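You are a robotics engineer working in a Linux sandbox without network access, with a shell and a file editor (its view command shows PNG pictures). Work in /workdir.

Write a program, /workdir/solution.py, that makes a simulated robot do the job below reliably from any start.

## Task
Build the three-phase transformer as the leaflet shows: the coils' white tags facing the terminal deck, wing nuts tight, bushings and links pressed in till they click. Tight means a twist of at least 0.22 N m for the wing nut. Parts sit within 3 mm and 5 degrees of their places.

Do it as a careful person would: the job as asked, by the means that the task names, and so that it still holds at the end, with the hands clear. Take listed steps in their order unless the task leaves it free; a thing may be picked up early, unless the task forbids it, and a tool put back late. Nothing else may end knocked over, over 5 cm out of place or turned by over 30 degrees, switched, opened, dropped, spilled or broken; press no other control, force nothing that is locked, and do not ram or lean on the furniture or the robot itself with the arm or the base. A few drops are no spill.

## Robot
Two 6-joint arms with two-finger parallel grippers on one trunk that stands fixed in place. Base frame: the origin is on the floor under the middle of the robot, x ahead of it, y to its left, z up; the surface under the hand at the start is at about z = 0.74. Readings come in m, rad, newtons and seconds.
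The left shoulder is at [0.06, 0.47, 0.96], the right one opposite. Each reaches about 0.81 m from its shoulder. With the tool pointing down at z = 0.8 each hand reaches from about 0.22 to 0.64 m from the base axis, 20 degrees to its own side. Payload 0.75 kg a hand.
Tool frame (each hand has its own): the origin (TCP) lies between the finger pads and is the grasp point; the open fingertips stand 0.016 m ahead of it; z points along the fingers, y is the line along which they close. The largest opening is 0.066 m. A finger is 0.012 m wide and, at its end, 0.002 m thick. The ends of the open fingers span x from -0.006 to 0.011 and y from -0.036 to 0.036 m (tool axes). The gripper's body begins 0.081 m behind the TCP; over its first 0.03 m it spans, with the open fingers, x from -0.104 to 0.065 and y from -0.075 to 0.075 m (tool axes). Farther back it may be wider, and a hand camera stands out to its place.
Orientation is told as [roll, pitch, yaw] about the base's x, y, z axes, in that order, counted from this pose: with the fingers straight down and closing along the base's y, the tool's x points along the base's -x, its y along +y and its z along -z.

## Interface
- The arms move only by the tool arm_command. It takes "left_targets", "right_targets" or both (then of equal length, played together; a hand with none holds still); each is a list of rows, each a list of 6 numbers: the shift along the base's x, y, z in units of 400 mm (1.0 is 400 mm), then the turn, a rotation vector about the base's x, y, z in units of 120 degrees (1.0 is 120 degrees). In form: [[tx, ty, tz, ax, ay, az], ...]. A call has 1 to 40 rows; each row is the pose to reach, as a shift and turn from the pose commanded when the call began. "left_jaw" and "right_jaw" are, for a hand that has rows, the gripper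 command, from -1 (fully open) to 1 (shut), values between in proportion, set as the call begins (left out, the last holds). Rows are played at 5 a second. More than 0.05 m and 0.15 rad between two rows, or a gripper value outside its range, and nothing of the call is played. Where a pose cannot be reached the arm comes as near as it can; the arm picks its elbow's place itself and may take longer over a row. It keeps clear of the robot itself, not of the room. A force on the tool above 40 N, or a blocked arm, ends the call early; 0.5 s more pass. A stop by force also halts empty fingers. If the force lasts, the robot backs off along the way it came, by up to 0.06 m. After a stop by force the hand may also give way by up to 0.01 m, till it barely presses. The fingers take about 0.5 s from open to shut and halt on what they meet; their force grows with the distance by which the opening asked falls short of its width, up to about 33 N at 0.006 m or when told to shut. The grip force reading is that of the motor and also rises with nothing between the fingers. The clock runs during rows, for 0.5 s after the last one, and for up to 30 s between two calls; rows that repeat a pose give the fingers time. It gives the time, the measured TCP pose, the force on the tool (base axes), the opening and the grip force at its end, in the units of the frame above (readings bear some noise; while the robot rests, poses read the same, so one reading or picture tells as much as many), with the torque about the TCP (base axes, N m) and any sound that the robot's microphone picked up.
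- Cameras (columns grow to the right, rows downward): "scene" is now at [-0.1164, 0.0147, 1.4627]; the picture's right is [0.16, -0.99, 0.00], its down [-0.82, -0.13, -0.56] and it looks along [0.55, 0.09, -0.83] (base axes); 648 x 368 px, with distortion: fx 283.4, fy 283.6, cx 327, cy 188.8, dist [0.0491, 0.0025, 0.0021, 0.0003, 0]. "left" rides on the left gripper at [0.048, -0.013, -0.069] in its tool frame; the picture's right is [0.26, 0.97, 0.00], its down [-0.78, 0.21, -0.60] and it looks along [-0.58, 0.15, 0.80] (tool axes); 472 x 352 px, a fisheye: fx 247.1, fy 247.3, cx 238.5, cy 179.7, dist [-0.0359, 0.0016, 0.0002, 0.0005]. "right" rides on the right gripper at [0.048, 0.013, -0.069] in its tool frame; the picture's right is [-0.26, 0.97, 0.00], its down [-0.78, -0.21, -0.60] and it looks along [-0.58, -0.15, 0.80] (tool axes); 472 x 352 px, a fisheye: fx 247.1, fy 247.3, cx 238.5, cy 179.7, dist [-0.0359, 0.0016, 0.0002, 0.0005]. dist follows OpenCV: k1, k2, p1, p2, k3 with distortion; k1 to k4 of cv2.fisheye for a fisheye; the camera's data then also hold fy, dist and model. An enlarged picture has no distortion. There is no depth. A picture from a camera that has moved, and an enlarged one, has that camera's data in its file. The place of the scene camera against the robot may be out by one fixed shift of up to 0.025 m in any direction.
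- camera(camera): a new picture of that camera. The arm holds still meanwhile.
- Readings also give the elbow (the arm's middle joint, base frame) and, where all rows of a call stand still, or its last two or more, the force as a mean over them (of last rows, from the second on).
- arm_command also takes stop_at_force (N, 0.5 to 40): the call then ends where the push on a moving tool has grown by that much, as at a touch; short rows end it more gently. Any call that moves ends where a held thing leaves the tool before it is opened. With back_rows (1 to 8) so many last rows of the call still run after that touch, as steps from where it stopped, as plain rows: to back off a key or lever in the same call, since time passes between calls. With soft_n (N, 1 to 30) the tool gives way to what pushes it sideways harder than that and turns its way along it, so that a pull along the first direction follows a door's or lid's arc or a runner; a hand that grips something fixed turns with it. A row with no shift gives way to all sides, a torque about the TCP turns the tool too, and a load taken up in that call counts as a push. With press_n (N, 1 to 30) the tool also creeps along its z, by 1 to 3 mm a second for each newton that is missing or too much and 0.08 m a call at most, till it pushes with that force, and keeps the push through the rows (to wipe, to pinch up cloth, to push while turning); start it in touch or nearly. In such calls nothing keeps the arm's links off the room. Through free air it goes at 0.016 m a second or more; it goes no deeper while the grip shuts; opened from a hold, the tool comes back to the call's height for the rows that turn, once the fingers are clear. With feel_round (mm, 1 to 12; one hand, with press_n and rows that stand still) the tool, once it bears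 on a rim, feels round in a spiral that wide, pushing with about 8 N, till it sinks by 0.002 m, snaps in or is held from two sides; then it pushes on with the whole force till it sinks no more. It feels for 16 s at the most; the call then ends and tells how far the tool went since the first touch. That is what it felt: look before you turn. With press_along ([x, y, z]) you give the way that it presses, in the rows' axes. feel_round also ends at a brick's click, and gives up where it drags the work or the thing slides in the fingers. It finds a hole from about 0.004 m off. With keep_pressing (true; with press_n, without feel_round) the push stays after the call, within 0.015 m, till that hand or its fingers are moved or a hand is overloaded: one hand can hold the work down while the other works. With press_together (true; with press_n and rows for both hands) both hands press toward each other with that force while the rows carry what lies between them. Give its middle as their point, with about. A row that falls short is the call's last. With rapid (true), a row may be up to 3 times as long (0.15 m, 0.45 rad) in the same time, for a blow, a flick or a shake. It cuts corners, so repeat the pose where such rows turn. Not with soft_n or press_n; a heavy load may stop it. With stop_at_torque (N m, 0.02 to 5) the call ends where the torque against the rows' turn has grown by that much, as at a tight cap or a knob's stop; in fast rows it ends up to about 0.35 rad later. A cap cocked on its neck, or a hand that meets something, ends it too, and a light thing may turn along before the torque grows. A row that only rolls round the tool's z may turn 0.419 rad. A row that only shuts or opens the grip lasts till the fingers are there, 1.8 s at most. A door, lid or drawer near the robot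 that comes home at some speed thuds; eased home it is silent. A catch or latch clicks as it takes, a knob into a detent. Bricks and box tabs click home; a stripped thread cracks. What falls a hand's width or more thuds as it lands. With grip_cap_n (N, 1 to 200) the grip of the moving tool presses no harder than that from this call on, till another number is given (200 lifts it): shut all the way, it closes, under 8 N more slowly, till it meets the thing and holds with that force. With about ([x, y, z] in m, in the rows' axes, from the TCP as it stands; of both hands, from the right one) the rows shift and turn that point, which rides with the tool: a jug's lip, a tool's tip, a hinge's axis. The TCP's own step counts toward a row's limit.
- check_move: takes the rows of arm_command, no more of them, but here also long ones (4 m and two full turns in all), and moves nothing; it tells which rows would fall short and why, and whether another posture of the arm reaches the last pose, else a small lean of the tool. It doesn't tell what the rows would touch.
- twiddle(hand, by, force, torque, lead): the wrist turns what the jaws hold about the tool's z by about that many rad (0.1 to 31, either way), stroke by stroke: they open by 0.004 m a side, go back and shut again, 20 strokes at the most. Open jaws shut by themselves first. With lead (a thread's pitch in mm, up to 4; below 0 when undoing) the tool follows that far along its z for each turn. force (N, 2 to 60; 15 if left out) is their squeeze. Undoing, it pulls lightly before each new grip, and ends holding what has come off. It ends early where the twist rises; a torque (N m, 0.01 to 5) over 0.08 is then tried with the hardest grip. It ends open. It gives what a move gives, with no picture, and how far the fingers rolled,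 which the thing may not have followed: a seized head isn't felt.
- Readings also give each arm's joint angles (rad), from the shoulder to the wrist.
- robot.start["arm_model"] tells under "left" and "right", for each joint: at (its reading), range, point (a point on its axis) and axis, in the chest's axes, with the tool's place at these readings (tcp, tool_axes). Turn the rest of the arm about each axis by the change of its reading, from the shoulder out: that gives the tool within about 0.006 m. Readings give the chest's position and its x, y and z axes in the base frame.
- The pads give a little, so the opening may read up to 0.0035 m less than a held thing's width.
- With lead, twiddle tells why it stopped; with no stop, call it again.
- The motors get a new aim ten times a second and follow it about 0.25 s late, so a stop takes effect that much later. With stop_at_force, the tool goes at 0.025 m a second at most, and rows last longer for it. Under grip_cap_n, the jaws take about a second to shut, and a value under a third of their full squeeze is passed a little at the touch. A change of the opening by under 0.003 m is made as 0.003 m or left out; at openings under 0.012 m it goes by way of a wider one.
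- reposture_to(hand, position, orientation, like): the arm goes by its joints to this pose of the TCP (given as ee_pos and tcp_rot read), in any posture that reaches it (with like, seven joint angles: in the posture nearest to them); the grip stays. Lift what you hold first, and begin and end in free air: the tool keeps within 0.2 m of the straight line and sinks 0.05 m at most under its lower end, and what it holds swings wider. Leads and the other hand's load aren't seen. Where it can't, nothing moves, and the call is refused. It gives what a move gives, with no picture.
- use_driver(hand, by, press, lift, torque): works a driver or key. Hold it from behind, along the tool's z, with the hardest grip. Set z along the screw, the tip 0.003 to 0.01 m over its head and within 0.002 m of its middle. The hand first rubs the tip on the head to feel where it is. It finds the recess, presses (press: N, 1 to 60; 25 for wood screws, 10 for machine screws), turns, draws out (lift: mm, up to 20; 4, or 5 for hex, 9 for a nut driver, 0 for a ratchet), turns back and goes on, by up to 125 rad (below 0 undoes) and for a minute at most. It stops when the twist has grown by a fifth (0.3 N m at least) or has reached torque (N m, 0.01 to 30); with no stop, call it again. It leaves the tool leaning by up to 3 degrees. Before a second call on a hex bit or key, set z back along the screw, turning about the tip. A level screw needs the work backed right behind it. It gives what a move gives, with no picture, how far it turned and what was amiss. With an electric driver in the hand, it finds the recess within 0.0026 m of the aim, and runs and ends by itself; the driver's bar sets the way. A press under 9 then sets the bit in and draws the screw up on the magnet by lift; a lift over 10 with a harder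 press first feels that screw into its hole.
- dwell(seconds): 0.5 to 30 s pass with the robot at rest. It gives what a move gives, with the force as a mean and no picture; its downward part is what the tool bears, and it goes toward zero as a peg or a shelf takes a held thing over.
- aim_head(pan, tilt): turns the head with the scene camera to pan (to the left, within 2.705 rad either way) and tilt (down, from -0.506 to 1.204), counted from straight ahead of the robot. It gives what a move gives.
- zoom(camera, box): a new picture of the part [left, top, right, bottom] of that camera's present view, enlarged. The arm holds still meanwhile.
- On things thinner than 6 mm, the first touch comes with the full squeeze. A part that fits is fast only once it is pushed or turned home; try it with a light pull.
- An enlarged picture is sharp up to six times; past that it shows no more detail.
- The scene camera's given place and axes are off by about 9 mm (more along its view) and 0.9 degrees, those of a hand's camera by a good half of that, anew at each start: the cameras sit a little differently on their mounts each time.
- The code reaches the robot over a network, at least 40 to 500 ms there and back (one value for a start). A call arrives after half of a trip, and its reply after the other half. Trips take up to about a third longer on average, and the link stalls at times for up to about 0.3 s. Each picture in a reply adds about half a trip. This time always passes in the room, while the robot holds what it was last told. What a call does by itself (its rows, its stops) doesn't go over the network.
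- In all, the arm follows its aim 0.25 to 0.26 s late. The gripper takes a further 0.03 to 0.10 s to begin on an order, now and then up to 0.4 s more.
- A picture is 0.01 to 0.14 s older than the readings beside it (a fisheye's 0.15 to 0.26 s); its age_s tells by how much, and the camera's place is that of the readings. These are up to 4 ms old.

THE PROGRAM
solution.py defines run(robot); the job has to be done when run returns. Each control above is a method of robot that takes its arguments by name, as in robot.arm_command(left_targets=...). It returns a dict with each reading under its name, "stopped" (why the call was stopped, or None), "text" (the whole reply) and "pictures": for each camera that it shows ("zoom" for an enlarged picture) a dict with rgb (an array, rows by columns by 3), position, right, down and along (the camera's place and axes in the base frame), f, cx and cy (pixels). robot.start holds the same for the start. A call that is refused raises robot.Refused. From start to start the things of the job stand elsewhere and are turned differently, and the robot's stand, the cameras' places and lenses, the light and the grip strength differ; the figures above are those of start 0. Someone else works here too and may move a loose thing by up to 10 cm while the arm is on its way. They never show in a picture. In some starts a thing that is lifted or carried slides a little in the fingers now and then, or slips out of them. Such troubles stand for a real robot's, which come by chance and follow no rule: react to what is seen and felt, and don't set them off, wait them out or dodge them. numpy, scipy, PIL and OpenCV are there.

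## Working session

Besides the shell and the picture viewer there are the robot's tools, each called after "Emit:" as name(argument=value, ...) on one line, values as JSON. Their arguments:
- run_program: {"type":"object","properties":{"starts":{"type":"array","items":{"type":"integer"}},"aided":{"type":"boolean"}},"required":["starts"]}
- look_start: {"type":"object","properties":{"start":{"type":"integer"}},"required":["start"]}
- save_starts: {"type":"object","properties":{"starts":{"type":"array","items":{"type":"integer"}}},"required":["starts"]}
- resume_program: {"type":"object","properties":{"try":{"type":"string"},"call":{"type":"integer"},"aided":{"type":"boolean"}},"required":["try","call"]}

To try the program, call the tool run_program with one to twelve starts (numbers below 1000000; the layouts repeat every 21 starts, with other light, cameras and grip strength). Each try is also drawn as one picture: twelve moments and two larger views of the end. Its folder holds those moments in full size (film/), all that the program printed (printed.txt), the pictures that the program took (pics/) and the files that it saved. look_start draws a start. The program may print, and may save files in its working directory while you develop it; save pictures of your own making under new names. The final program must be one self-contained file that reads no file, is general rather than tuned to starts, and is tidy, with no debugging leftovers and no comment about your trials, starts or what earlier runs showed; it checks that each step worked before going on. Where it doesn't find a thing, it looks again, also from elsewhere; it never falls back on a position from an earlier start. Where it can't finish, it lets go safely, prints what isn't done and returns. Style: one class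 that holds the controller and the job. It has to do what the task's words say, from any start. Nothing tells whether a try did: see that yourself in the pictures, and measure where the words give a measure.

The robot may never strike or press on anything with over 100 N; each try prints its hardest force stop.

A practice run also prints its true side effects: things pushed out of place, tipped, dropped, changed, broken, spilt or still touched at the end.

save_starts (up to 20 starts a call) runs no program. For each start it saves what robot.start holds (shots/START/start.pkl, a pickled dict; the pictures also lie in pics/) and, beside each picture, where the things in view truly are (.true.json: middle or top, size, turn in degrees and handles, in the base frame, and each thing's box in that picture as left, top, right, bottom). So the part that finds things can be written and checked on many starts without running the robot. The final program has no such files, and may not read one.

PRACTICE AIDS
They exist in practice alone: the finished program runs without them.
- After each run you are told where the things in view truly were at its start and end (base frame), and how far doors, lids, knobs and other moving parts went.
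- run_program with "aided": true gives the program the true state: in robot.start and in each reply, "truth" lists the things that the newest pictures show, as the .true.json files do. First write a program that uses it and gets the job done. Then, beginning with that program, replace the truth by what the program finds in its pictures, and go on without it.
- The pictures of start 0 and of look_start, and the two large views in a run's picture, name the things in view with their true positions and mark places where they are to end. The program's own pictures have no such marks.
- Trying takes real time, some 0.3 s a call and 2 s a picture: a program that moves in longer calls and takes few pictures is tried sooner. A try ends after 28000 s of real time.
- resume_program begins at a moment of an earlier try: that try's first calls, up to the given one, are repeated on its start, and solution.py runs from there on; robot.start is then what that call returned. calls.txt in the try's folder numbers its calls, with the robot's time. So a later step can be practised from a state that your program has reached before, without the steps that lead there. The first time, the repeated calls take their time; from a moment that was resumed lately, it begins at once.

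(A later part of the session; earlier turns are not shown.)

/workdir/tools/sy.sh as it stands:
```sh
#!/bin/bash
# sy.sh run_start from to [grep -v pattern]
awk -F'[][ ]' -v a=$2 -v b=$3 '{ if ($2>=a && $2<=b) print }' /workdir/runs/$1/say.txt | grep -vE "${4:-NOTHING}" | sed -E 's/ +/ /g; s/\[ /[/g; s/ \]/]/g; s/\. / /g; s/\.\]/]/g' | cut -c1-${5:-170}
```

```bash
cd /workdir && cat src/planning.py
```

```text
    # ------------------------------------------------------------ planning

    def open_seats(self, kinds=KIT):
        return [place for place in self.seats if place.kind in kinds and not any(p.seat is place for p in self.parts)]

    def station(self, kind, where, rise=LIFT, copies=None, release=None):
        """What every grip of each arm costs with such a part at this pose and raised by so much; reach alone, as yet."""
        tools = where @ (KIT[kind].copies if copies is None else copies)[:, None] @ grips_of(kind).tools
        costs = np.array([awkwardness(hand, tools) + awkwardness(hand, pose(rise * Z) @ tools) for hand in SIDE]) / 2
        burdens = np.array([burden(arm, kind, tools) for arm in self.arms])
        costs += 0.3 * burdens if release or rise < HOVER else np.where(burdens < LIFTABLE, burdens, np.inf)
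        costs = np.where(tools[..., 2, 2] < -0.2, costs + (release.cost if release else 0), np.inf)
        return SimpleNamespace(where=where, rise=rise, release=release, tools=tools, costs=costs, least=costs.min(1),
                               checked=set())

    def seat_stations(self, place):
        return [self.station(place.kind, pose(way.gap * Z) @ self.base @ way.where, place.rise + HOVER - way.gap,
                             place.copies, way) for way in place.releases]

    def threaded(self, part):
        """Whether the part is on its limb, stud or pin already, and turned about right."""
        if part.perch is None:
            return False
        error = inverse(self.base @ part.perch.where) @ part.where
        return error[2, 3] < part.perch.mouth - 0.002 and (part.kind not in COILS or error[0, 0] > 0.85)

    def lift_for(self, part):
        """How far the part has to rise before it can be moved on."""
        if part.perch is None:
            return LIFT
        return max((self.base @ part.perch.where - part.where)[2, 3] + part.perch.rise, 0) + HOVER

    def crowding(self, arm, things, tool, width, rise=LIFT):
        """The cost of how near the hand comes to things as it closes in, lets go or lifts there."""
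        least = 0.007
        stops = [(tool @ pose(-back * Z), min(width + 0.008, WIDEST)) for back in (0, 0.02, STAND_OFF)]
        stops += [(pose(height * Z) @ tool, width) for height in np.linspace(0, rise, int(rise / 0.025) + 2)[1:]]
        for stop, opening in stops:
            least, above = self.room(arm, solve_arm(arm.hand, stop), opening, things, least)
            if least < 0 or above < -0.0005 or np.isinf(awkwardness(arm.hand, stop, 0.05)):
                return np.inf
        return 2.5 * (1 - least / 0.007) ** 2

    def cheapest(self, part, ways):
        """The first move of the cheapest of these chains of stations, or None."""
        grips, things = grips_of(part.kind), self.things(part)
        extra = grips.costs + self.doubts[part.kind]
        while True:
            legs = [[a.least + b.least + extra for a, b in zip(way, way[1:])] for way in ways]
            totals = [sum(leg.min() + RELAY_COST for leg in way) for way in legs]
            ways = [way for way, total in zip(ways, totals) if total < np.inf]
            if not ways:
                return None
            legs = [leg for leg, total in zip(legs, totals) if total < np.inf]
            best = int(np.argmin([total for total in totals if total < np.inf]))
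            chosen, settled = [], True
            for i, leg in enumerate(legs[best]):
                side, grip = np.unravel_index(np.argmin(leg), leg.shape)
                for place in ways[best][i:i + 2]:
                    copy = np.argmin(place.costs[side, :, grip])
                    arm, tool, width = self.arms[side], place.tools[copy, grip], grips.widths[grip]
                    chosen.append((arm, tool, grip))
                    if (side, copy, grip) not in place.checked:
                        place.checked.add((side, copy, grip))
                        place.costs[side, copy, grip] += self.crowding(arm, things, tool, width, place.rise)
                        place.least[side, grip], settled = place.costs[side, :, grip].min(), False
            if settled:
                (arm, take, grip), end = chosen[0], ways[best][1]
                return SimpleNamespace(cost=min(totals), part=part, arm=arm, take=take, put=chosen[1][1], grip=grip,
                                       width=grips.widths[grip], aside=0.0, end=end.where, release=end.release, stroke=None)

    def table_room(self, part, ends, things):
        """How far the part would lie from these things and from the table's edge, at each of many poses."""
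        free = self.top.copy()
        for body, where in things:
            cv2.fillConvexPoly(free, cv2.convexHull(cells_of(apply(where, body.corners))[:, ::-1]), 0)
        cells = cells_of(skin_of(part.kind, 0.012) @ np.swapaxes(ends[..., :3, :3], -1, -2) + ends[..., None, :3, 3])
        return cv2.distanceTransform(free, cv2.DIST_L2, 3)[cells[..., 0], cells[..., 1]].min(-1) * CELL

    def landings(self, part, lie, yaws, effort=lambda ends: 0.0):
        """Some poses, unlike each other, in which the part has room to lie this way on the table, and their costs."""
        grid = np.array(list(product(np.arange(0.28, 0.57, 0.02), np.arange(-0.56, 0.57, 0.02), yaws)))
        centred = pose(-apply(lie, SHAPES[part.kind].middle) * [1, 1, 0]) @ grounded(part.kind, lie)
        ends = pose(grid * [1, 1, 0], spin(2, grid[:, 2])) @ centred
        room = self.table_room(part, ends, self.things(part) + self.reserved + self.shunned)
        costs = 25 * np.maximum(0.07 - room, 0) + np.abs(grid[:, :2] - (0.4, 0)).sum(1) + effort(ends)
        costs[(room < 0.012) | (np.linalg.norm(grid[:, :2] - middle_of(part)[:2], axis=1) < 0.04)] = np.inf
        found = []
        while len(found) < min(6 * len(yaws), 72) and costs.min() < np.inf:
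            best = np.argmin(costs)
            found.append((costs[best], ends[best]))
            apart = grid - grid[best]
            costs[(np.linalg.norm(apart[:, :2], axis=1) < 0.1) & (np.abs(wrap(apart[:, 2])) < 0.4)] = np.inf
        return found

    def plan(self, part, goals):
        """How to bring the part to one of these stations or, by way of the table, nearer; None if there is no way."""
        start = self.station(part.kind, part.where, 0.001 if self.threaded(part) else self.lift_for(part))
        direct = self.cheapest(part, [(start, goal) for goal in goals])
        if self.threaded(part) or direct and direct.cost < 2 * RELAY_COST:
            return direct
        relays, upended = [], part.kind in COILS and part.where[2, 2] < -0.5
        for up in [-X] if upended else KIT[part.kind].ups:
            if upended or up[2] > 0.9 or ((part.where @ KIT[part.kind].copies)[:, 2, :3] @ up).max() > 0.9:
                yaws = np.arange(0, 2 * np.pi / (len(KIT[part.kind].copies) if up[2] > 0.9 else 1) - 0.01, np.pi / 6)
                relays += [self.station(part.kind, end) for _, end in self.landings(part, resting(part.kind, up, Z, 0.0), yaws)]
        if upended:
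            return self.cheapest(part, list(product([start], relays)))
        return self.cheapest(part, [(start, goal) for goal in goals] + list(product([start], relays, goals)))

    def rough_offers(self, arm, part, by_wall, towed=False):
        """Many tool poses of any slant that pinch the part, or a hollow part's wall: cost, pose and width of each.

        A part that is only to be towed may be pinched far from its middle.
        """
        top, count, tools = apply(part.where, SHAPES[part.kind].corners)[:, 2].max(), 40000, np.zeros((0, 4, 4))
        for _ in range(25):
            yaw, roll, tilt = self.random.uniform((-np.pi, -0.6, -1.3), (np.pi, 0.6, 1.3), (count, 3)).T
            axes = spin(2, yaw) @ spin(0, roll) @ spin(1, tilt) @ DOWN
            pads = middle_of(part) + self.random.uniform(-0.012, 0.012, (count, 3))
            pads += part.where[:3, 2] * self.random.uniform(-0.024, 0.024, (count, 1)) * towed
            pads += axes[:, :, 1] * self.random.choice((-1, 1), (count, 1)) * by_wall * WALLS.get(part.kind, 0)
            pads[:, 2] = self.random.uniform(max(top - 0.02, TABLE + 0.003), top, count)
            drawn = pose(pads - axes @ (0.0025, 0, 0.01), axes)
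            tools = np.concatenate([tools, drawn[np.isfinite(awkwardness(arm.hand, drawn))]])
            if len(tools) > 6000:
                break
        offers = []
        for batch in np.split(tools, np.arange(500, len(tools), 500)):
            batch, widths, costs = rough_pinches(batch, part, 0.014 if by_wall else 1, 0.3 if towed else WEIGHTS.get(part.kind, 0.5))
            costs += (awkwardness(arm.hand, batch) + awkwardness(arm.hand, pose(LIFT * Z) @ batch)) / 2 + by_wall
            loads = burden(arm, part.kind, batch) * (not towed)
            costs += np.where(loads < (1 if part.kind == "yoke" else 2.5), 0.5 * loads, np.inf)
            offers += [offer for offer in zip(costs, batch, widths) if offer[0] < np.inf]
        return sorted(offers, key=lambda offer: offer[0])

    def rough_grip(self, part, things):
        """The best grip that can take the part from among these things, or None; closing may drag the part aside."""
        best, itself = SimpleNamespace(cost=np.inf), [(SHAPES[part.kind], part.where)]
        for by_wall, arm in product((False, True)[:1 + open_topped(part)], self.arms):
            offers = self.rough_offers(arm, part, by_wall) if best.cost > 3 * by_wall else []
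            for (cost, tool, width), aside in product(offers, ASIDES):
                cost, tool, span = cost + 60 * abs(aside), tool @ pose(aside * Y), width + 2 * abs(aside)
                if cost >= best.cost or span > 0.0595:
                    continue
                touch = -min(self.room(arm, solve_arm(arm.hand, tool), min(span + 0.008, WIDEST), itself, 0.001))
                if touch < (0.0035 if by_wall else 0.0005):
                    cost += 500 * max(touch, 0) + self.crowding(arm, things, tool, span)
                    if cost < best.cost:
                        best = SimpleNamespace(cost=cost, part=part, arm=arm, take=tool, grip=None, width=width,
                                               aside=aside, release=None, stroke=None)
        return best if best.cost < np.inf else None

    def choose_spot(self, move, lie):
        """Complete a move that ends on the table, with the part lying this way; None if there is no room.

        Where the shoulder cannot raise the part, the move is kept short and left to the other joints.
        """
        part, arm, things = move.part, move.arm, self.things(move.part)
        hold = inverse(part.where) @ move.take @ pose(-move.aside * Y)
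        shoulder = solve_arm(arm.hand, move.take)[1] if burden(arm, part.kind, move.take) >= 1 else -np.inf

        def effort(ends):
            puts = ends @ hold
            costs = (awkwardness(arm.hand, puts) + awkwardness(arm.hand, pose(LIFT * Z) @ puts)) / 2
            costs += burden(arm, part.kind, puts) + 10 * np.abs(ends - part.where)[:, 1, 3] * np.isfinite(shoulder)
            return np.where(solve_arm(arm.hand, puts)[:, 1] > shoulder, costs, np.inf)

        goals = np.min([goal.least for goal in self.seat_stations(self.open_seats([part.kind])[0])], 0)
        offers, least = [], np.inf
        for cost, end in self.landings(part, lie, np.arange(24) * np.pi / 12, effort):
            onward = self.station(part.kind, end).least
            offers.append((cost + min((onward + goals).min(), 2 * RELAY_COST + onward.min(), 4 * RELAY_COST), end))
        for cost, end in sorted(offers, key=lambda offer: offer[0]):
            if cost < least:
                cost += self.crowding(arm, things, pose(0.001 * Z) @ end @ hold, move.width)
                if cost < least:
                    least, move.end, move.put = cost, end, end @ hold
        return move if least < np.inf else None

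    def pressing_offers(self, arm, part):
        """Many tool poses that set both fingertips on the part's flat top: cost, pose and opening of each."""
        body, middle, count = SHAPES[part.kind], middle_of(part), 60000
        corners = apply(part.where, body.corners)
        spots = self.random.uniform(corners.min(0), corners.max(0), (count, 3))
        spots[:, 2] = corners[:, 2].max()
        yaw, tilt, openings = self.random.uniform((-np.pi, -1.2, 0.004), (np.pi, 1.2, 0.045), (count, 3)).T
        axes = aimed(yaw, tilt)
        edges = np.where(tilt[:, None] > 0, (0.0075, 0, 0.016), (-0.0025, 0, 0.016))
        tools = pose(spots + 0.002 * Z - np.einsum("nij,nj->ni", axes, edges), axes)
        costs = awkwardness(arm.hand, tools) + 40 * np.linalg.norm((spots - middle)[:, :2], axis=1) - 15 * openings
        costs += 8 * np.maximum(np.abs(tilt) - 0.7, 0) + 2
        good, margin = np.nonzero(np.isfinite(costs))[0], 0.007 if part.kind == "yoke" else 0.003
        for side, probe in product((-0.5, 0.5), (X, -X, Y, -Y)):
            tips = spots[good] + side * openings[good, None] * axes[good, :, 1] + margin * probe - 0.0015 * Z
            good = good[hidden(middle + 5 * Z, tips, body, part.where, 0.0)]
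        return zip(costs[good], tools[good], openings[good])

    @staticmethod
    def hooking_offers(arm, part):
        """Tool poses that put the fingertips into an upright coil: cost, pose and opening of each; an inner one may topple."""
        if part.kind == "ring" or not open_topped(part):
            return []
        hooks, turns = hooks_of(part.kind), np.arange(72) * np.pi / 36
        tools = pose(middle_of(part) - SHAPES[part.kind].middle[2] * Z, spin(2, turns))[:, None] @ hooks.tools
        costs = awkwardness(arm.hand, tools) + hooks.costs + 3 * (part.kind == "inner")
        return zip(costs.ravel(), tools.reshape(-1, 4, 4), np.tile(hooks.widths, len(turns)))

    def towing_offers(self, arm, part):
        """Tool poses that grip a coil in any way, or the yoke anywhere along its length: cost, pose and width of each."""
        if part.kind != "yoke" or abs(part.where[2, 2]) < 0.9:
            return self.rough_offers(arm, part, False, True) if part.kind in COILS + ("inner",) else []
        grips, along = grips_of("yoke"), np.arange(-6, 7) * 0.012
        tools = (resting("yoke", Z, middle_of(part), heading_of(part.where))
                 @ pose(np.outer(along, X))[:, None] @ grips.tools)
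        costs = awkwardness(arm.hand, tools) + 12 * np.abs(along)[:, None] + 3 * np.maximum(0.6 + tools[..., 2, 2], 0)
        return zip(costs.ravel(), tools.reshape(-1, 4, 4), np.tile(grips.widths, len(along)))

    def remoteness(self, part, things):
        """For shifts of the part on a centimetre grid: how much sliding is then left before it lies handy."""
        shifts = np.stack(np.meshgrid(SLIDE_GRID, SLIDE_GRID, [0.0], indexing="ij"), -1)[:, :, 0]
        fixed, room = (self.table_room(part, pose(shifts) @ part.where, these) for these in (things, self.things(part)))
        reach = np.min([np.linalg.norm((middle_of(part) + shifts - SHOULDER[hand])[..., :2], axis=-1) for hand in SIDE], 0)
        toll = np.where(fixed > 0, np.where(room > 0.004, 0.01, 0.025), 1.0)
        left = 6 * np.maximum(reach - (0.47 if part.kind == "yoke" else 0.55), 0) + 4 * np.maximum(0.03 - room, 0) + toll
        for _ in SLIDE_GRID:
            left = np.minimum(left, cv2.erode(left, cv2.getStructuringElement(cv2.MORPH_CROSS, (3, 3))) + toll)
        return left

    def plan_slide(self, part, things):
        """The best way to slide the part between these things toward a handier place, or None."""
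        strokes = spin(2, np.arange(24) * np.pi / 12)[:, None, :, 0] * np.arange(16)[:, None] * 0.01
        room = self.table_room(part, pose(strokes) @ part.where, things)
        cells = ((strokes[..., :2] - SLIDE_GRID[0]) / 0.01).round().astype(int)
        left = self.remoteness(part, self.standing(part))[cells[..., 0], cells[..., 1]]
        moves, itself = [], [(SHAPES[part.kind], part.where)]
        for way, source in (("tow", self.towing_offers), ("hook", self.hooking_offers), ("press", self.pressing_offers)):
            offers = sorted(((*offer, arm) for arm in self.arms for offer in source(arm, part) if offer[0] < np.inf),
                            key=lambda offer: offer[0])
            enough = len(moves) + 12
            for cost, tool, opening, arm in offers[:600]:
                wide = opening + 0.008 * (way == "tow")
                cost += self.crowding(arm, things, tool, max(wide - 0.008, 0))
                if np.isinf(cost) or self.room(arm, solve_arm(arm.hand, tool), wide, itself, 0.001)[0] < 0:
                    continue
                fine = (room >= min(room[0, 0], 0.006)) & np.isfinite(awkwardness(arm.hand, pose(strokes) @ tool))
                fine[:, 9:] &= way != "press"
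                while True:
                    gains = (left[0, 0] - left) * np.logical_and.accumulate(fine, 1)
                    heading, last = np.unravel_index(np.argmax(gains), gains.shape)
                    clear = [self.room(arm, q, wide, things, 0.002)[0] > 0
                             for q in solve_arm(arm.hand, pose(strokes[heading, 1:last + 1]) @ tool)]
                    if all(clear):
                        break
                    fine[heading, 1 + clear.index(False)] = False
                moves.append(SimpleNamespace(cost=cost + 3.5 - 12 * gains.max(), gain=gains.max(), part=part, arm=arm,
                                             take=tool, grip=None, width=opening, release=None, way=way,
                                             stroke=strokes[heading, last]))
                if len(moves) == enough:
                    break
        return min((move for move in moves if move.gain > 0.015), key=lambda move: move.cost, default=None)

    def standing(self, part):
        """The things that are not to be moved out of this part's way."""
        movable = [p.where for p in self.loose() if p.kind != "rest" and p.perch is None]
        return [thing for thing in self.things(part) if not any(thing[1] is where for where in movable)]

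    def free_up(self, part, things):
        """The best move that lifts or slides the part from among these things to a roomier place, or None."""
        lift = self.rough_grip(part, things)
        lies = [part.where]
        if part.kind == "yoke" and abs(part.where[2, 2]) < 0.7:
            lies = [part.where @ pose(rotation=spin(0, angle)) for angle in (0.9, -0.9)]
        lift = lift and next(filter(None, (self.choose_spot(lift, lie) for lie in lies)), None)
        heavy = lift and (abs(part.where[2, 2]) > 0.9 if part.kind == "yoke"
                          else burden(lift.arm, part.kind, lift.take) > LIFTABLE)
        if part.perch or lift and lift.cost < 3 and not heavy:
            return lift
        if heavy:
            lift.cost += 1
        slid = self.plan_slide(part, things)
        move = slid if slid and (not lift or slid.cost < lift.cost or heavy) else lift
        if (not move or move.cost > 3.5) and self.behind_base(part) and any(p is not part for p in self.loose("bushing")):
            return self.plan_rake(part, things, list(product(self.arms, RAKE_HOLDS))) or move
        return move

    def plan_shift(self, part, depth=2):
        """A move that takes the part to a roomy place, or else one that clears a part out of its way; or None."""
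        move = self.free_up(part, self.things(part))
        wanted = None if move and move.cost < 3.5 or depth == 0 else self.free_up(part, self.standing(part))
        if not wanted or move and move.cost < wanted.cost + 0.7:
            return move
        shifts = [pose()] if wanted.stroke is None else pose(np.linspace(0, wanted.stroke, 12))
        others = [p for p in self.loose() if p is not part and p.kind != "rest" and p.perch is None]
        for shift, other in product(shifts, others):
            thing, tools = [(SHAPES[other.kind], other.where)], shift @ wanted.take @ pose(np.outer((0, -STAND_OFF), Z))
            if (any(self.room(wanted.arm, q, wanted.width + 0.008, thing, 0.004)[0] < 0.003
                    for q in solve_arm(wanted.arm.hand, tools))
                    or wanted.stroke is not None and self.table_room(part, shift @ part.where, thing) < 0.008):
                self.reserved = [(SHAPES[part.kind], ahead @ part.where) for ahead in shifts]
                clearing, self.reserved = self.plan_shift(other, depth - 1), []
                return clearing or move
        return move

    def level_parts(self):
        for part in self.loose():
            part.where = part.where if part.perch else settled(part.kind, part.where)

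    def next_move(self, place):
        """The best move toward filling this seat, or None."""
        self.level_parts()
        parts = self.perched(place) or self.loose(place.kind)
        moves = [move for move in (self.plan(part, self.seat_stations(place)) for part in parts) if move]
        moves = moves or [move for move in (self.plan_shift(part) for part in parts if not self.threaded(part)) if move]
        return min(moves, key=lambda move: move.cost, default=None)

    def hemmed_in(self, part):
        """Whether the parts that go onto the base before this one would make it hard to take."""
        order = [place.kind for place in self.seats]
        coming = [(SHAPES[place.kind], self.base @ place.where) for place in self.seats[:order.index(part.kind)]]
        if np.linalg.norm(middle_of(part) - self.base[:3, 3]) > 0.2:
            return False
        later = self.rough_grip(part, self.fixtures + [(BASE, self.base)] + coming)
        return later is None or later.cost > 3
```

```bash
cd /workdir && cat src/control.py
```

```text
class TransformerBuilder:
    """Drives the two arms and builds the transformer."""

    def __init__(self, robot):
        self.robot = robot
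        self.troubles = (RuntimeError, robot.Refused)
        self.lenses = robot.start["pictures"]
        self.gains = {}
        self.scene_fix = pose()
        self.base = None
        self.fixtures = [PLATFORM]
        self.parts = []
        self.seats = seats_in_order()
        self.top = None
        self.sightings = []
        self.sounds = []
        self.phantoms = []
        self.reserved = []
        self.shunned = []
        self.doubts = {kind: np.zeros(len(grips_of(kind).costs)) for kind in LOOSE_KINDS}
        self.random = np.random.default_rng(0)
        self.arms = [SimpleNamespace(hand=hand, offsets=np.zeros(6), strength=SHOULDER_STRENGTH, held=None, grip=None,
                                     hold=0.0, mount=None, lens=None) for hand in SIDE]
        self.take_readings(robot.start)
        for arm in self.arms:
            arm.command = arm.motors - droop(arm.hand, arm.motors)[0]
            arm.lean = np.zeros(6)

    # ------------------------------------------------------------ readings

    def call(self, name, **arguments):
        reply = getattr(self.robot, name)(**arguments)
        if "left_ee_pos" in reply:
            self.take_readings(reply)
        if reply.get("heard"):
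            self.sounds.append(reply["heard"])
        return reply

    def take_readings(self, reply):
        for arm in self.arms:
            hand = arm.hand
            arm.motors = np.delete(reply[hand + "_joint angles"], 2)
            rotation = Rotation.from_euler("xyz", reply[hand + "_tcp_rot"]).as_matrix() @ DOWN
            self.fit_motors(arm, pose(reply[hand + "_ee_pos"], rotation), 0.0006)
            arm.opening = reply[hand + "_width"]
            arm.force, arm.torque = np.array(reply[hand + "_ft_force"]), np.array(reply[hand + "_torque"])

    @staticmethod
    def fit_motors(arm, reported, spread):
        """Refine the joint angles, known to within spread, by a reported tool pose."""
        now, rates = chain(arm.hand, arm.motors)[0], jacobian(arm.hand, arm.motors)
        weighted = rates.T @ belief(0.12, 0.03)
        arm.motors = arm.motors + np.linalg.solve(weighted @ rates + np.eye(6) / spread ** 2,
                                                  weighted @ offset(reported, now, now[:3, 3]))

    @staticmethod
    def joints(arm):
        return arm.motors + arm.offsets

    def tool(self, arm):
        return chain(arm.hand, self.joints(arm))[0]

    @staticmethod
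    def load(arm):
        return WEIGHTS.get(arm.held.kind, 0.0) if arm.held else 0.0

    def overtaxed(self, arm, q, spare=0.0):
        """Whether in this posture the shoulder can hold and lower the load, but not raise it."""
        return self.load(arm) > 0 and strain(q, self.load(arm)) > arm.strength - spare

    # ------------------------------------------------------------ moving

    def follow(self, arm, path, press=0.0, touching=False, rest=1, **options):
        """Drive the joints through these angles, allowing for droop and friction and bearing down with press newtons.

        Returns the reason for an early stop, or None.
        """
        hand, load, commands, stopped = arm.hand, self.load(arm), [], None
        first = before = self.joints(arm)
        for q in path:
            bent, play = droop(hand, q, load - press)
            if not press:
                arm.lean = np.where(np.abs(q - before) > 3e-4, np.sign(q - before), arm.lean)
            last = commands[-1] if commands else arm.command
            commands += joint_steps(hand, last, q - arm.offsets - bent + arm.lean * play, 0.048, 0.14)
            before = q
        commands += commands[-1:] * rest
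        while commands and not stopped:
            origin, batch, commands = chain(hand, arm.command)[0], commands[:40], commands[40:]
            rows = [offset(chain(hand, c)[0], origin, origin[:3, 3]) / ROW_UNITS for c in batch]
            stopped = self.call("arm_command", **{hand + "_targets": np.array(rows).tolist()}, **options)["stopped"]
            arm.command = batch[-1]
        now = self.joints(arm)
        bent, play = droop(hand, now, load)
        if stopped:
            arm.command, arm.lean = arm.motors - bent, np.zeros(6)
        elif not touching:
            driven = (np.abs(now - first) > 0.003) & (arm.lean != 0)
            arm.command = np.where(driven, arm.motors - bent + arm.lean * play, arm.command)
        if load and ("blocked" in stopped if stopped else now[1] - path[-1][1] > 0.03):
            arm.strength = np.clip(strain(now, load) - 0.3, SHOULDER_STRENGTH - 1.2, arm.strength)
        if arm.held and (arm.opening < 0.5 * arm.hold or "left the tool" in (stopped or "")):
            self.forget(arm.held)
            arm.held = None
            raise RuntimeError("the part slipped out of the fingers")
        return stopped

    def line(self, arm, goal, stride=0.012):
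        """Joint angles along the straight way to a pose; None where it leaves the arm's reach.

        Where the shoulder is too weak to rise, the elbow keeps the height and the tool strays outward.
        """
        hand, start, path = arm.hand, self.tool(arm), [self.joints(arm)]
        span = offset(goal, start, start[:3, 3])
        count = int(max(np.linalg.norm(span[:3]) / stride, np.linalg.norm(span[3:]) / 0.1)) + 1
        for i in range(count):
            tool = between(start, goal, (i + 1) / count)
            q = solve_arm(hand, tool)
            held = shoulder_held(hand, q, path[-1][1])
            path.append(held if q[1] < path[-1][1] and self.overtaxed(arm, held) else q)
            if np.isinf(awkwardness(hand, np.array([tool, chain(hand, path[-1])[0]]), 0.12)).any():
                return None
        return path[1:]

    def glide(self, arm, goal, stride=0.012, **options):
        """Move straight to a pose; True if nothing stopped the arm."""
        path = self.line(arm, goal, stride)
        return path is not None and not self.follow(arm, path, **options)

    def settle(self, arm, goal, tolerance):
        """Move to a pose and correct what is left, a few times at most; True if it ends within twice the tolerance."""
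        for _ in range(3):
            self.glide(arm, goal, 0.005)
            miss = np.linalg.norm((goal - self.tool(arm))[:3, 3])
            if miss < tolerance:
                break
        return miss < 2 * tolerance

    def set_jaws(self, arm, opening):
        jaw = float(np.clip(1 - opening / 0.033, -1, 1))
        self.call("arm_command", **{arm.hand + "_targets": [[0.0] * 6] * 2, arm.hand + "_jaw": jaw})

    # ------------------------------------------------------------ finding a way

    def things(self, without=None):
        """Every shape that stands in the room, with its pose."""
        held = [arm.held for arm in self.arms]
        parts = [p for p in self.parts if p is not without and not any(p is h for h in held)]
        return self.fixtures + [(BASE, self.base)] + [(SHAPES[p.kind], p.where) for p in parts]

    @staticmethod
    def room(arm, q, opening, things, limit, load=None):
        """How clear the gripper, the forearm and a load's points stay of these things, and of the table."""
        points, margins = gripper_skin(arm.hand, int(np.ceil(opening / MM / 2)) * 2)
        if load is not None:
            points, margins = np.vstack([points, load]), np.r_[margins, np.full(len(load), 0.002)]
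        tool, joints, _ = chain(arm.hand, q)
        points = apply(tool, points)
        above = (points[:, 2] - TABLE - margins).min()
        if above < -0.01:
            return above, above
        forearm = clearance(np.linspace(joints[2], joints[3], 12), np.full(12, 0.035), things, limit)
        return clearance(points, margins, things, forearm), above

    def way_test(self, arm, ends, room):
        """A test of whether the way between two postures keeps that room from things, or less of it near the ends."""
        hand, things = arm.hand, self.things()
        load = apply(arm.grip, skin_of(arm.held.kind)) if arm.held else None

        def room_at(q):
            return min(self.room(arm, q, arm.opening, things, room, load))

        gaps = [(chain(hand, q)[0][:3, 3], room_at(q)) for q in ends]

        def free(first, last):
            steps = joint_steps(hand, first, last, 0.014, 0.08)
            if last[1] < first[1] - 0.003 and any(self.overtaxed(arm, q) for q in [first] + steps):
                return False
            for q in steps:
                place = chain(hand, q)[0][:3, 3]
                wanted = min(gap - 0.001 + 0.1 * np.linalg.norm(place - end) for end, gap in gaps)
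                if room_at(q) < min(wanted, 0.9 * room):
                    return False
            return True

        return free

    def route(self, arm, goal, room):
        """Joint angles along a free way to a posture; None if none is found."""
        start = self.joints(arm)
        free = self.way_test(arm, (start, goal), room)

        def raised(q, lift, fold, jitter=0.0):
            step = [0, -lift - 0.5 * fold, fold, 0, 0, 0] + jitter * self.random.normal(size=6)
            if self.overtaxed(arm, start):
                step[1:3] = 0, -lift
            return permitted(q + step)

        ways = [(0, 0, 0), (0.1, 0, 0), (0.2, 0, 0), (0.33, 0, 0), (0.15, 0.3, 0), (0.3, 0.3, 0), (0.45, 0.1, 0), (0.3, 0.6, 0)]
        ways += [(self.random.uniform(0.05, 0.6), self.random.uniform(-0.2, 0.7), 0.08) for _ in range(35)]
        exits, entries = [], []
        for way in ways:
            out, into = (raised(q, *way) if way[0] else q for q in (start, goal))
            new_exits = [out] if free(start, out) else []
            new_entries = [into] if free(into, goal) else []
            pairs = list(product(new_exits, entries)) + list(product(exits + new_exits, new_entries))
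            exits, entries = exits + new_exits, entries + new_entries
            for out, into in pairs[-6:]:
                if free(out, into):
                    legs = [(start, out), (out, into), (into, goal)]
                    return [q for a, b in legs if a is not b for q in joint_steps(arm.hand, a, b) + [b]]
        return None

    def travel(self, arm, goal, room=0.012):
        """Go to a posture through free air, if need be with less room to spare; True on arrival."""
        path = self.route(arm, goal, room) or self.route(arm, goal, room / 3)
        return path is not None and not self.follow(arm, path, rest=0)

    def parked(self, arm):
        return np.abs(PARKED[arm.hand] - self.joints(arm)).max() < 0.15

    def park(self, arm):
        goal = PARKED[arm.hand]
        if self.parked(arm):
            return True
        if self.base is None:
            return not self.follow(arm, joint_steps(arm.hand, self.joints(arm), goal))
        return self.travel(arm, goal)

    def make_room(self, arm):
        require(all(other is arm or self.park(other) for other in self.arms), "the other arm is in the way")

    # ------------------------------------------------------------ looking

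    def scene_view(self, points):
        """An enlarged picture of these points from the head."""
        lens = self.lenses["scene"]
        box = frame_box(lens, self.scene_fix @ camera_pose(lens), points)
        picture = self.call("zoom", camera="scene", box=box.tolist())["pictures"]["zoom"]
        if "scene" not in self.gains:
            self.gains["scene"] = table_gains(picture["rgb"])
        return make_view(picture, self.scene_fix @ camera_pose(picture), self.gains["scene"])

    def hand_view(self, arm, points):
        """An enlarged picture of these points from the hand."""
        box = frame_box(self.lenses[arm.hand], self.tool(arm) @ arm.lens, points)
        picture = self.call("zoom", camera=arm.hand, box=box.tolist())["pictures"]["zoom"]
        self.fit_motors(arm, camera_pose(picture) @ inverse(arm.mount), 0.02)
        return make_view(picture, self.tool(arm) @ arm.lens, self.gains[arm.hand])

    def blockers(self, without=None):
        """What may hide an outline: the parts, the fingers and what they hold."""
        found = [(body, where, 0.001) for body, where in self.things(without)[len(self.fixtures):]]
        for arm in self.arms:
            found.append((fingers_shape(round(arm.opening / MM)), self.tool(arm), 0.001))
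            if arm.held and arm.held is not without:
                found.append((SHAPES[arm.held.kind], self.tool(arm) @ arm.grip, 0.002))
        return [entry for entry in found if entry[0] is not without]

    # ------------------------------------------------------------ calibration

    def calibrate_lens(self, arm, opening):
        """Find where the hand's camera truly sits, by the fingers in its picture."""
        self.follow(arm, [self.joints(arm)], rest=0)
        self.set_jaws(arm, opening)
        picture = self.call("zoom", camera=arm.hand, box=[118, 70, 358, 290])["pictures"]["zoom"]
        before = chain(arm.hand, arm.motors)[0]
        self.call("dwell", seconds=0.5)
        arm.mount = inverse(between(before, chain(arm.hand, arm.motors)[0], 0.5)) @ camera_pose(picture)
        self.gains[arm.hand] = table_gains(self.lenses[arm.hand]["rgb"])
        view, fingers = make_view(picture, arm.mount, finger_gains(picture["rgb"])), shape(*finger_pieces(arm.opening))
        starts = [slide(view, fingers, pose(depth * arm.mount[:3, 2]), 0.014)[0] for depth in np.arange(-4, 5) * 0.004]
        found = max((refine([view], fingers, start, pose(), belief(5, 0.5), (), (14, 10, 6, 4, 3, 3)) for start in starts),
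                    key=lambda fit: fit.score)
        arm.lens = inverse(found.where) @ arm.mount
        return found.score

    def sight_base(self, arm, radius):
        """Look at the base from the hand and keep the sighting for the calibration."""
        view = self.hand_view(arm, apply(self.base, BASE.corners * 1.15))
        others, where = self.blockers(BASE), self.base
        for reach in (radius, radius / 4):
            where = slide(view, BASE, where, reach, others)[0]
        found = refine([view], BASE, where, where, belief(20, 4), others, (12, 10, 8, 6, 4, 3, 3))
        if found.score > 0.55 and found.support > 120:
            self.sightings.append((arm, arm.motors, inverse(found.where) @ self.tool(arm)))
            self.fit_offsets()
        return found

    def fit_offsets(self):
        """Fit the joints' zero errors and the base's place to all sightings."""
        guess = self.base

        def placed(x):
            return pose((*(guess[:2, 3] + x[:2]), TABLE), spin(2, x[2] + turn_of(guess)[2]))

        def misses(x):
            offsets, rows = dict(zip(SIDE, x[3:].reshape(2, 6))), []
            for arm, motors, tool_in_base in self.sightings:
                tool = chain(arm.hand, motors + offsets[arm.hand])[0]
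                rows.append(offset(placed(x) @ tool_in_base, tool, tool[:3, 3]) / ([0.0006] * 3 + [0.003] * 3))
            return np.r_[np.ravel(rows), x / np.r_[0.03, 0.03, 0.1, np.tile([0.01, 0.02, 0.02, 0.06, 0.06, 0.1], 2)]]

        start = np.r_[np.zeros(3), self.arms[0].offsets, self.arms[1].offsets]
        best = least_squares(misses, start, loss="soft_l1", f_scale=2.0, x_scale=0.01).x
        self.base = placed(best)
        for arm, offsets in zip(self.arms, best[3:].reshape(2, 6)):
            arm.offsets = offsets

    def outlooks(self, arm, point, tilts, field=0.35):
        """Postures, with the tool's tilt in this range, from which the hand's camera looks at the point."""
        side, things, found = SIDE[arm.hand], self.things(), []
        for _ in range(1500):
            heading, tilt, roll, distance = self.random.uniform((-0.5, tilts[0], -0.5, 0.18), (1.7, tilts[1], 0.5, 0.3))
            rotation = spin(2, side * heading) @ spin(1, -tilt) @ spin(0, roll) @ DOWN
            sight = rotation @ arm.lens[:3, :3] @ unit(np.r_[self.random.uniform((-field, -0.4), (field, 0.0)), 1])
            tool = pose(point - distance * sight - rotation @ arm.lens[:3, 3], rotation)
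            q = solve_arm(arm.hand, tool)
            if awkwardness(arm.hand, tool) < 1.0 and min(self.room(arm, q, WIDEST, things, 0.04)) > 0.035:
                found.append(q)
        return np.array(found)

    def calibrate_arm(self, arm):
        """Look at the base with the wrist in postures as unlike as may be."""
        self.set_jaws(arm, WIDEST)
        found = self.outlooks(arm, apply(self.base, (-0.04, 0, 0.05)), (-0.1, 1.1))
        chosen = [found[np.argmin(np.linalg.norm(found - found.mean(0), axis=1))]]
        while len(chosen) < 8:
            chosen.append(found[np.argmax(np.linalg.norm(found[:, None] - np.array(chosen), axis=2).min(1))])
        for q in chosen[:1] + sorted(chosen[1:], key=lambda q: q[3]):
            if self.travel(arm, q, 0.035):
                self.sight_base(arm, 0.012 if self.sighted(arm) > 1 else 0.035)
        return self.sighted(arm) >= 4

    def sighted(self, arm):
        return sum(entry[0] is arm for entry in self.sightings)
```

```bash
cd /workdir/tools && cat sq.sh; ./sq.sh 039_start116 640 705 | cut -c1-220 | head -120
```

```text
#!/bin/bash
# compact one-paragraph log: sq.sh run from to [grep -v pattern]
/workdir/tools/sy.sh $1 $2 $3 "${4:-NOTHING}" 130 | sed -E 's/^\[([0-9]+) (v[0-9]+) [0-9]+s\] (MOVE|INSPECT|TROUBLE)/\n[\1 \2] \3/; s/^\[[0-9]+ (v[0-9]+) [0-9]+s\] (part|load|seat|nut)/\1 \2/; s/^\[[0-9]+ v[0-9]+ [0-9]+s\] //; s/glide True err/g/; s/robot: arm_command//; s/ w ([0-9.]+)$/ w\1/' | awk '/^\[/{printf "\n"} NF{printf "%s; ", $0}' | fold -w 1200; echo

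[640 v216] MOVE yoke right relay 7.7 [337 -352 755] h-81t28F h90t25F [300 0 740] w24 a0 M7.8/12.2; v217 part yoke 0.75/168 [-0.9 1.6 -5.7] [1.7 1.2 0.4]; g [-0.4 -0.3 -0.2] [-3 2 -1] F [0 1 2] w39.9; v218 part yoke 0.79/
[645 v218] MOVE yoke right relay 7.7 [338 -349 752] h-82t26F h90t25F [300 0 740] w24 a0 M7.8/12.2; v219 part yoke 0.78/180 [-1.1 -1.5 -2.2] [0.2 0.4 -0]; g [1.8 0.6 0.1] [-2 -3 -3] F [1 1 1] w39.9; v220 part yoke 0.82/15
[663 v225] MOVE yoke left seat d0 L0 4.4 [299 1 751] h-90t55 h-89t55 [572 29 852] w24 a0 M11.1/12.2; v226 part yoke 0.41/252 [6.3 -0 -0.1] [-0.1 0.1 -0.2]; g [-0.3 1.8 -1.4] [5 6 5] F [-1 2 1] w39.9; v227 part yoke 0.44/
3.7; 
[696 v234] TROUBLE yoke: the hand did not rise; put away, strength 12.2;  ['stopped in row 4 (left hand): the held thing left the tool; the commanded pose is now the me; g [-2.7 -0.3 -25.7] [34 30 -14] F [5 -2 -0] w16.0;
[701 v235] INSPECT yoke False 0.37 [0 0 0] [0 0 0] []; 
```

```bash
cd /workdir && cat src/models.py src/grips.py
```

```text
# ---------------------------------------------------------------- the kit and the gripper

TABLE = 0.74
PITCH = 68.0
LIMB_FOOT, LIMB_TOP, STUD_TOP = 34.0, 112.0, 142.5
DECK, PIN_X, PIN_TOP, SOCKET_X, SOCKET_TOP = 22.0, -64.2, 35.2, -98.2, 31.5


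def base_shape():
    pieces = [box((-119, 35), (-119, 119), (0, 12.4), "grey", seen=False),
              box((-114.8, -44.4), (-97.5, 97.5), (12.4, DECK), "brown", step=4),
              box((-12.7, 12.7), (-82, 82), (12, LIMB_FOOT - 1), "grey", seen=False)]
    for s in (-1, 1):
        pieces += [box(sorted((s * 12.5, s * 21.4)), (-97.7, 97.7), (12.4, LIMB_FOOT), "maroon", step=4),
                   rod(3, (LIMB_TOP, STUD_TOP), "steel", (0, s * PITCH), 0.8, 2)]
        pieces += [box((x - 6, x + 6), (s * 109 - 6, s * 109 + 6), (12, 16.5), "grey", seen=False) for x in (25, -109)]
        pieces += [rod(10.85, (DECK, SOCKET_TOP), "blue", (SOCKET_X, s * y), 1.5, 2.5) for y in (22, 46.1)]
    for y, paint in ((PITCH, "yellow"), (0, "green"), (-PITCH, "red")):
        pieces += [rod(12.75, (LIMB_FOOT - 1, LIMB_TOP), "grey", (0, y), 1.5),
                   rod(2.5, (DECK, PIN_TOP), "brass", (PIN_X, y), 1.2, 2),
                   box((-104.9, -90.8), (y - 8, y + 8), (DECK, DECK + 0.3), paint, step=2.5)]
    return shape(*pieces)


def tube(bore, radius, height, paint, lead, bands=()):
    wall = [(radius - 0.7, 0), (radius, 0.7), (radius, height - 0.7), (radius - 0.7, height)]
    stripes = [(radius, z, p) for low, high in bands for z, p in ((low, "copper"), (high, paint))]
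    mouth = [(bore, lead), (bore + lead, 0)]
    before, after = mouth + wall[:2], wall[2:] + [(bore + lead, height), (bore, height - lead)] + mouth
    return lathe([(r, z, paint) for r, z in before] + stripes + [(r, z, paint) for r, z in after],
                 solids=[(bore, wall)], step=2.5)


def outer_coil(paint):
    return shape(tube(20.5, 29, 56, paint, 2, [(4, 13.8), (42.2, 52)]),
                 box((22.4, 30.1), (-7.1, 7.1), (11.8, 56.4), "white", step=1.2))


def nut_shape():
    boss = [(7.2, 0), (8, 0.8), (8, 11.4), (7.2, 12.2)]
    wing = [(5, 1.6), (14, 5), (18, 11), (18, 19), (15, 22), (10, 21), (5, 9.9)]
    return shape(lathe([(r, z, "brass") for r, z in [(0, 0)] + boss + [(0, 12.2)]], solids=[(0, boss)], step=1.2),
                 *[hull([(s * x, y, z) for x, z in wing for y in (-2, 2)], "brass", step=1.2) for s in (-1, 1)])


def bushing_shape():
    foot = [(10.7, 0), (11.7, 1), (11.7, 13), (10.7, 14)]
    sheds = [[(8, z - 2), (12.8, z - 0.3), (12.8, z + 0.3), (8, z + 3)] for z in (16, 25.7, 35.6)]
    profile = [(r, z, "brass") for r, z in [(0, 0)] + foot[:3]]
    profile += [(r, z, "white") for r, z in foot[3:] + sum(sheds, [])[1:] + [(8, 42.8)]]
    profile += [(r, z, "brass") for r, z in [(5.9, 42.8), (5.9, 46.9), (2.9, 46.9), (2.9, 53), (0, 53)]]
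    stretches = [foot, [(8, 14), (8, 42.8)], [(5.9, 42.8), (5.9, 46.9)], [(2.9, 46.9), (2.9, 53)]] + sheds
    return shape(lathe(profile, solids=[(0, s) for s in stretches], step=1.5))


def link_shape():
    pin = [(1.1, -8.0), (1.9, -6.4), (1.9, 0)]
    return shape(box((-18, 18), (-7.1, 7.1), (0, 26.2), "blue", 1.0, step=2),
                 *[lathe([(r, z, "brass") for r, z in [(0, -8.3)] + pin], (x, 0), 0.8, [(0, pin)]) for x in (-12, 12)])


def yoke_shape():
    return shape(box((-81, 81), (-12, 12), (0, 21), "grey", sharp=True),
                 *[box((x - 6.5, x + 6.5), (-6.5, 6.5), (20.9, 21.1), "white", step=2) for x in (-PITCH, PITCH)])


def rest_shape():
    return shape(box((-52, 52), (-23, 23), (0, 4.5), "tan"),
                 *[box((x - 9, x + 9), (-14, 14), (4.5, 22), "tan", step=6) for x in (-27, 27)])


def finger_pieces(opening):
    tip = [(-2.5, 0, 16), (7.5, 0, 16), (-2.5, 1.67, 16), (7.5, 1.67, 16)]
    waist = [(-15.2, 3.44, -20), (17.5, 3.44, -20), (-15.2, 18, -20), (14.4, 18, -20)]
    root = [(x, y, z) for x, z in ((-26, -50), (24, -40), (-26, -81), (22, -81)) for y in (7, 31)]
    pieces = []
    for s in (-1, 1):
        end, rest = (np.array(c) * [1, s, 1] + [0, s * opening / MM / 2, 0] for c in (tip + waist, waist + root))
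        pieces += [hull(end, "dark", step=1.5), hull(rest, "dark", seen=False)]
        pieces[-2].edges = pieces[-2].edges[pieces[-2].edges[:, 2] > -0.019]
    return pieces


def palm_pieces(hand):
    side = SIDE[hand]
    blocks = [((-20, 26), (-75, 75), (-111, -81)), ((-22, 26), (-18, 18), (-150, -111)),
              ((-104, -58), (-22, 22), (-128, -84)), ((-60, -20), (-14, 14), (-140, -108)),
              ((26, 50), (side * 8 - 7, side * 8 + 7), (-98, -80)), ((45, 65), (side * 15 - 9, side * 15 + 9), (-90, -70)),
              ((-24, 24), (-30, 30), (-220, -150))]
    return [box(*b, "dark", seen=False) for b in blocks]


@cache
def fingers_shape(millimetres):
    return shape(*finger_pieces(millimetres * MM))


@cache
def gripper_skin(hand, millimetres):
    """Points on the gripper at that opening, and the room that each should keep from other things."""
    pieces = finger_pieces(millimetres * MM)
    groups = [(pieces[::2], 0.003, 0.001), (pieces[1::2], 0.007, 0.003), (palm_pieces(hand), 0.011, 0.005)]
    points = [skin([s for p in group for s in p.solids], spacing) for group, spacing, _ in groups]
    return np.vstack(points), np.concatenate([np.full(len(p), g[2]) for p, g in zip(points, groups)])


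BASE = base_shape()
SHAPES = {"ring": shape(tube(13.55, 28, 11, "tan", 0.9)),
          "inner": shape(tube(13.4, 19.5, 64, "white", 2.3, [(4.5, 59.5)])),
          "yellow": outer_coil("yellow"), "green": outer_coil("green"), "red": outer_coil("red"),
          "yoke": yoke_shape(), "nut": nut_shape(), "bushing": bushing_shape(), "link": link_shape(),
          "rest": rest_shape()}
PLATFORM = (shape(box((-300, 170), (-700, 700), (700, 840), "dark", seen=False)), pose())
LEAFLET = shape(hull([(x, y, z) for x, z in ((125, 0), (255, 280), (320, 280), (320, 0)) for y in (-220, 220)], "white",
                     seen=False))
CLUTTER = shape(box((150, 800), (-700, 700), (700, 810), "dark", seen=False))
# ---------------------------------------------------------------- grips and seats

WIDEST = 0.066
HAND_CAMERA = np.array([0.048, 0.0, -0.069])


def pinches(width, point, depth, yaws=(0,), cost=0.0):
    """Tool poses in a part's frame that close on it across the yaw, with the pads that deep over the point (mm)."""
    pad = pose(np.array([-2.5, 0, -depth]) * MM)
    return [(pose(np.array(point) * MM, aimed(yaw, tilt)) @ pad, width * MM, cost)
            for yaw in yaws for tilt in np.radians(np.arange(-175, 180, 10))]


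RAKE_GRIPS = [grip for grip in pinches(23.4, (0, 0, 5), 11, cost=3.0) if 0.7 < grip[0][2, 2] < 0.85]
GULLET = np.array(list(product((-0.01, 0.0, 0.01), (-0.008, 0.0, 0.008), np.arange(-0.08, 0.0, 0.008))))
RAKE_HOLDS, RAKE_TIP = [inverse(tool) for tool, _, _ in RAKE_GRIPS[1:]], 0.053 * Z


@cache
def grips_of(kind):
    """The ways to hold a part that keep the rest of the gripper off it."""
    quarter, all_round = (np.pi / 2,), np.arange(24) * np.pi / 12
    found = {"ring": lambda: pinches(56, (0, 0, 9), 11),
             "inner": lambda: pinches(39, (0, 0, 54), 10) + pinches(39, (0, 0, 32), 9, cost=0.3),
             "yoke": lambda: pinches(24, (0, 0, 13), 9),
             "nut": lambda: pinches(36, (0, 0, 15), 12, quarter),
             "bushing": lambda: pinches(25.6, (0, 0, 27), 11) + RAKE_GRIPS,
             "link": lambda: pinches(36, (0, 0, 16), 13, quarter)}.get(
        kind, lambda: pinches(58, (0, 0, 47), 11, all_round))()
    usable = []
    for tool, width, cost in found:
        points, margins = gripper_skin("right", int(min(width / MM + 8, 66)))
        if clearance(apply(tool, points), margins, [(SHAPES[kind], pose())]) > 0:
            overhead = max(1 - np.linalg.norm(apply(tool, HAND_CAMERA)[:2]) / 0.04, 0)
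            usable.append((tool, width, cost + overhead * (kind in ("nut", "bushing", "link"))))
    tools, widths, costs = map(np.array, zip(*usable))
    return SimpleNamespace(tools=tools, widths=widths, costs=costs)


@cache
def hooks_of(kind):
    """Tool poses in a hollow part's frame that put both fingertips, or the upper one, down its bore."""
    found, top = [], SHAPES[kind].corners[:, 2].max()
    hands = [(0, 8, 0), (np.pi, 8, 0)] + [(side * np.pi / 2, opening, side * (opening / 2 + 1))
                                          for side in (1, -1) for opening in (32, 40, 50)]
    for tilt, (roll, opening, tip), ahead in product(np.radians(np.arange(0, 70, 5)), hands, (-10, -5, 0, 7, 14)):
        points, margins = gripper_skin("right", opening)
        for depth in (14, 10, 7, 4):
            tool = (pose((ahead * MM, 0, top - depth * MM), aimed(0, tilt) @ spin(2, roll))
                    @ pose(np.array([-2.5, -tip, -16]) * MM))
            if clearance(apply(tool, points), margins, [(SHAPES[kind], pose())]) > 0.0002:
                found.append((tool, opening * MM, 0.15 * (14 - depth)))
                break
    tools, widths, costs = map(np.array, zip(*found))
    return SimpleNamespace(tools=tools, widths=widths, costs=costs)


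@cache
def skin_of(kind, spacing=0.008):
    return skin(SHAPES[kind].solids, spacing)


def open_topped(part):
    return part.kind in WALLS and abs(part.where[2, 2]) > 0.9


def rough_pinches(tools, part, span, weight):
    """Centre these tool poses on what lies within span of them; returns them, the widths and how unsure each hold is."""
    middle, points = middle_of(part), apply(part.where, skin_of(part.kind, 0.0015 + 0.025 * SHAPES[part.kind].reach))
    points = points[np.linalg.norm((points - middle)[:, :2], axis=1) < 0.045]
    local = (points - tools[:, None, :3, 3]).astype(np.float32) @ tools[:, :3, :3].astype(np.float32)
    back = 0.016 - local[..., 2]
    inside = np.minimum(back, 0.005 + 0.3 * back - np.abs(local[..., 0] - 0.0025))
    inside[(back > 0.036) | (np.abs(local[..., 1]) > span)] = -1
    reaches, slopes, touches = [], [], []
    for side in (1, -1):
        rim, pad, core = (np.where(inside > margin, side * local[..., 1] - 0.095 * back, -1)
                          for margin in (-0.0015, 0.0, 0.003))
        near = pad > pad.max(1, keepdims=True) - 0.0007
        reaches.append(pad.max(1))
        slopes.append((rim.max(1) - core.max(1)) / 0.0045)
        touches.append((local * near[..., None]).sum(1) / near.sum(1, keepdims=True))
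    widths, slope = reaches[0] + reaches[1], np.maximum(*slopes)
    skew = np.linalg.norm((touches[0] - touches[1])[:, ::2], axis=1) / np.maximum(widths, 0.005)
    held = (tools @ pose((touches[0] + touches[1]) / 2))[:, :3, 3]
    lever = np.linalg.norm((held - middle)[:, :2], axis=1) * weight
    widest = min(0.028 if part.kind == "bushing" else 0.0595, 1.5 * span)
    sound = (widths > 0.005) & (widths < widest) & (slope < 0.7) & (skew < 1.1) & (lever < 0.06)
    return (tools @ pose(np.outer(reaches[0] - reaches[1], Y) / 2), widths,
            np.where(sound, 2 * sum(slopes) + 2 * skew + 25 * lever, np.inf))


def seat(kind, x, y, z, entry, yaw=None, releases=((0, 0),)):
    """A part's place on the base and the height of what it is threaded over (mm).

    It may be let go in any of the listed ways: so many mm short of its place and leaning by so many degrees.
    """
    where = pose(np.array([x, y, z]) * MM, spin(2, yaw or 0.0))
    ways = [SimpleNamespace(where=nudged(where, np.radians([0, 0, 0, 0, -lean, 0]), apply(where, 0.003 * Z)),
                            gap=gap * MM, lean=lean, cost=0.06 * gap + 0.4 * lean + 3 * (lean > 0)) for gap, lean in releases]
    mouth = z + 64 if kind in COILS else LIMB_TOP if kind in ("ring", "inner") else entry
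    return SimpleNamespace(kind=kind, where=where, rise=(entry - z) * MM, mouth=(mouth - z) * MM, releases=ways,
                           copies=np.array(ROUND) if yaw is None else KIT[kind].copies,
                           fast=kind not in ("nut", "bushing", "link"))


def seats_in_order():
    limbs = [(0, LIMB_TOP), (PITCH, STUD_TOP), (-PITCH, STUD_TOP)]
    slides = [(gap, 0) for gap in (0, 15, 30, 45, 60)]
    return ([seat("ring", 0, y, LIMB_FOOT, top, None, slides) for y, top in limbs]
            + [seat("inner", 0, y, LIMB_FOOT + 11, top, None, slides[:4]) for y, top in limbs]
            + [seat(kind, 0, y, LIMB_FOOT + 11, top, np.pi, slides[:4]) for kind, (y, top) in zip(COILS, limbs)]
            + [seat("yoke", 0, 0, LIMB_TOP, STUD_TOP, np.pi / 2, [(0, 0), (19, 5), (22, 10), (24, 15), (25, 20)])]
            + [seat("nut", 0, y, LIMB_TOP + 21, STUD_TOP) for y in (PITCH, -PITCH)]
            + [seat("bushing", PIN_X, y, DECK, PIN_TOP) for y in (0, PITCH, -PITCH)]
            + [seat("link", SOCKET_X, y, SOCKET_TOP, SOCKET_TOP + 8.3, np.pi / 2) for y in (34, -34)])
```

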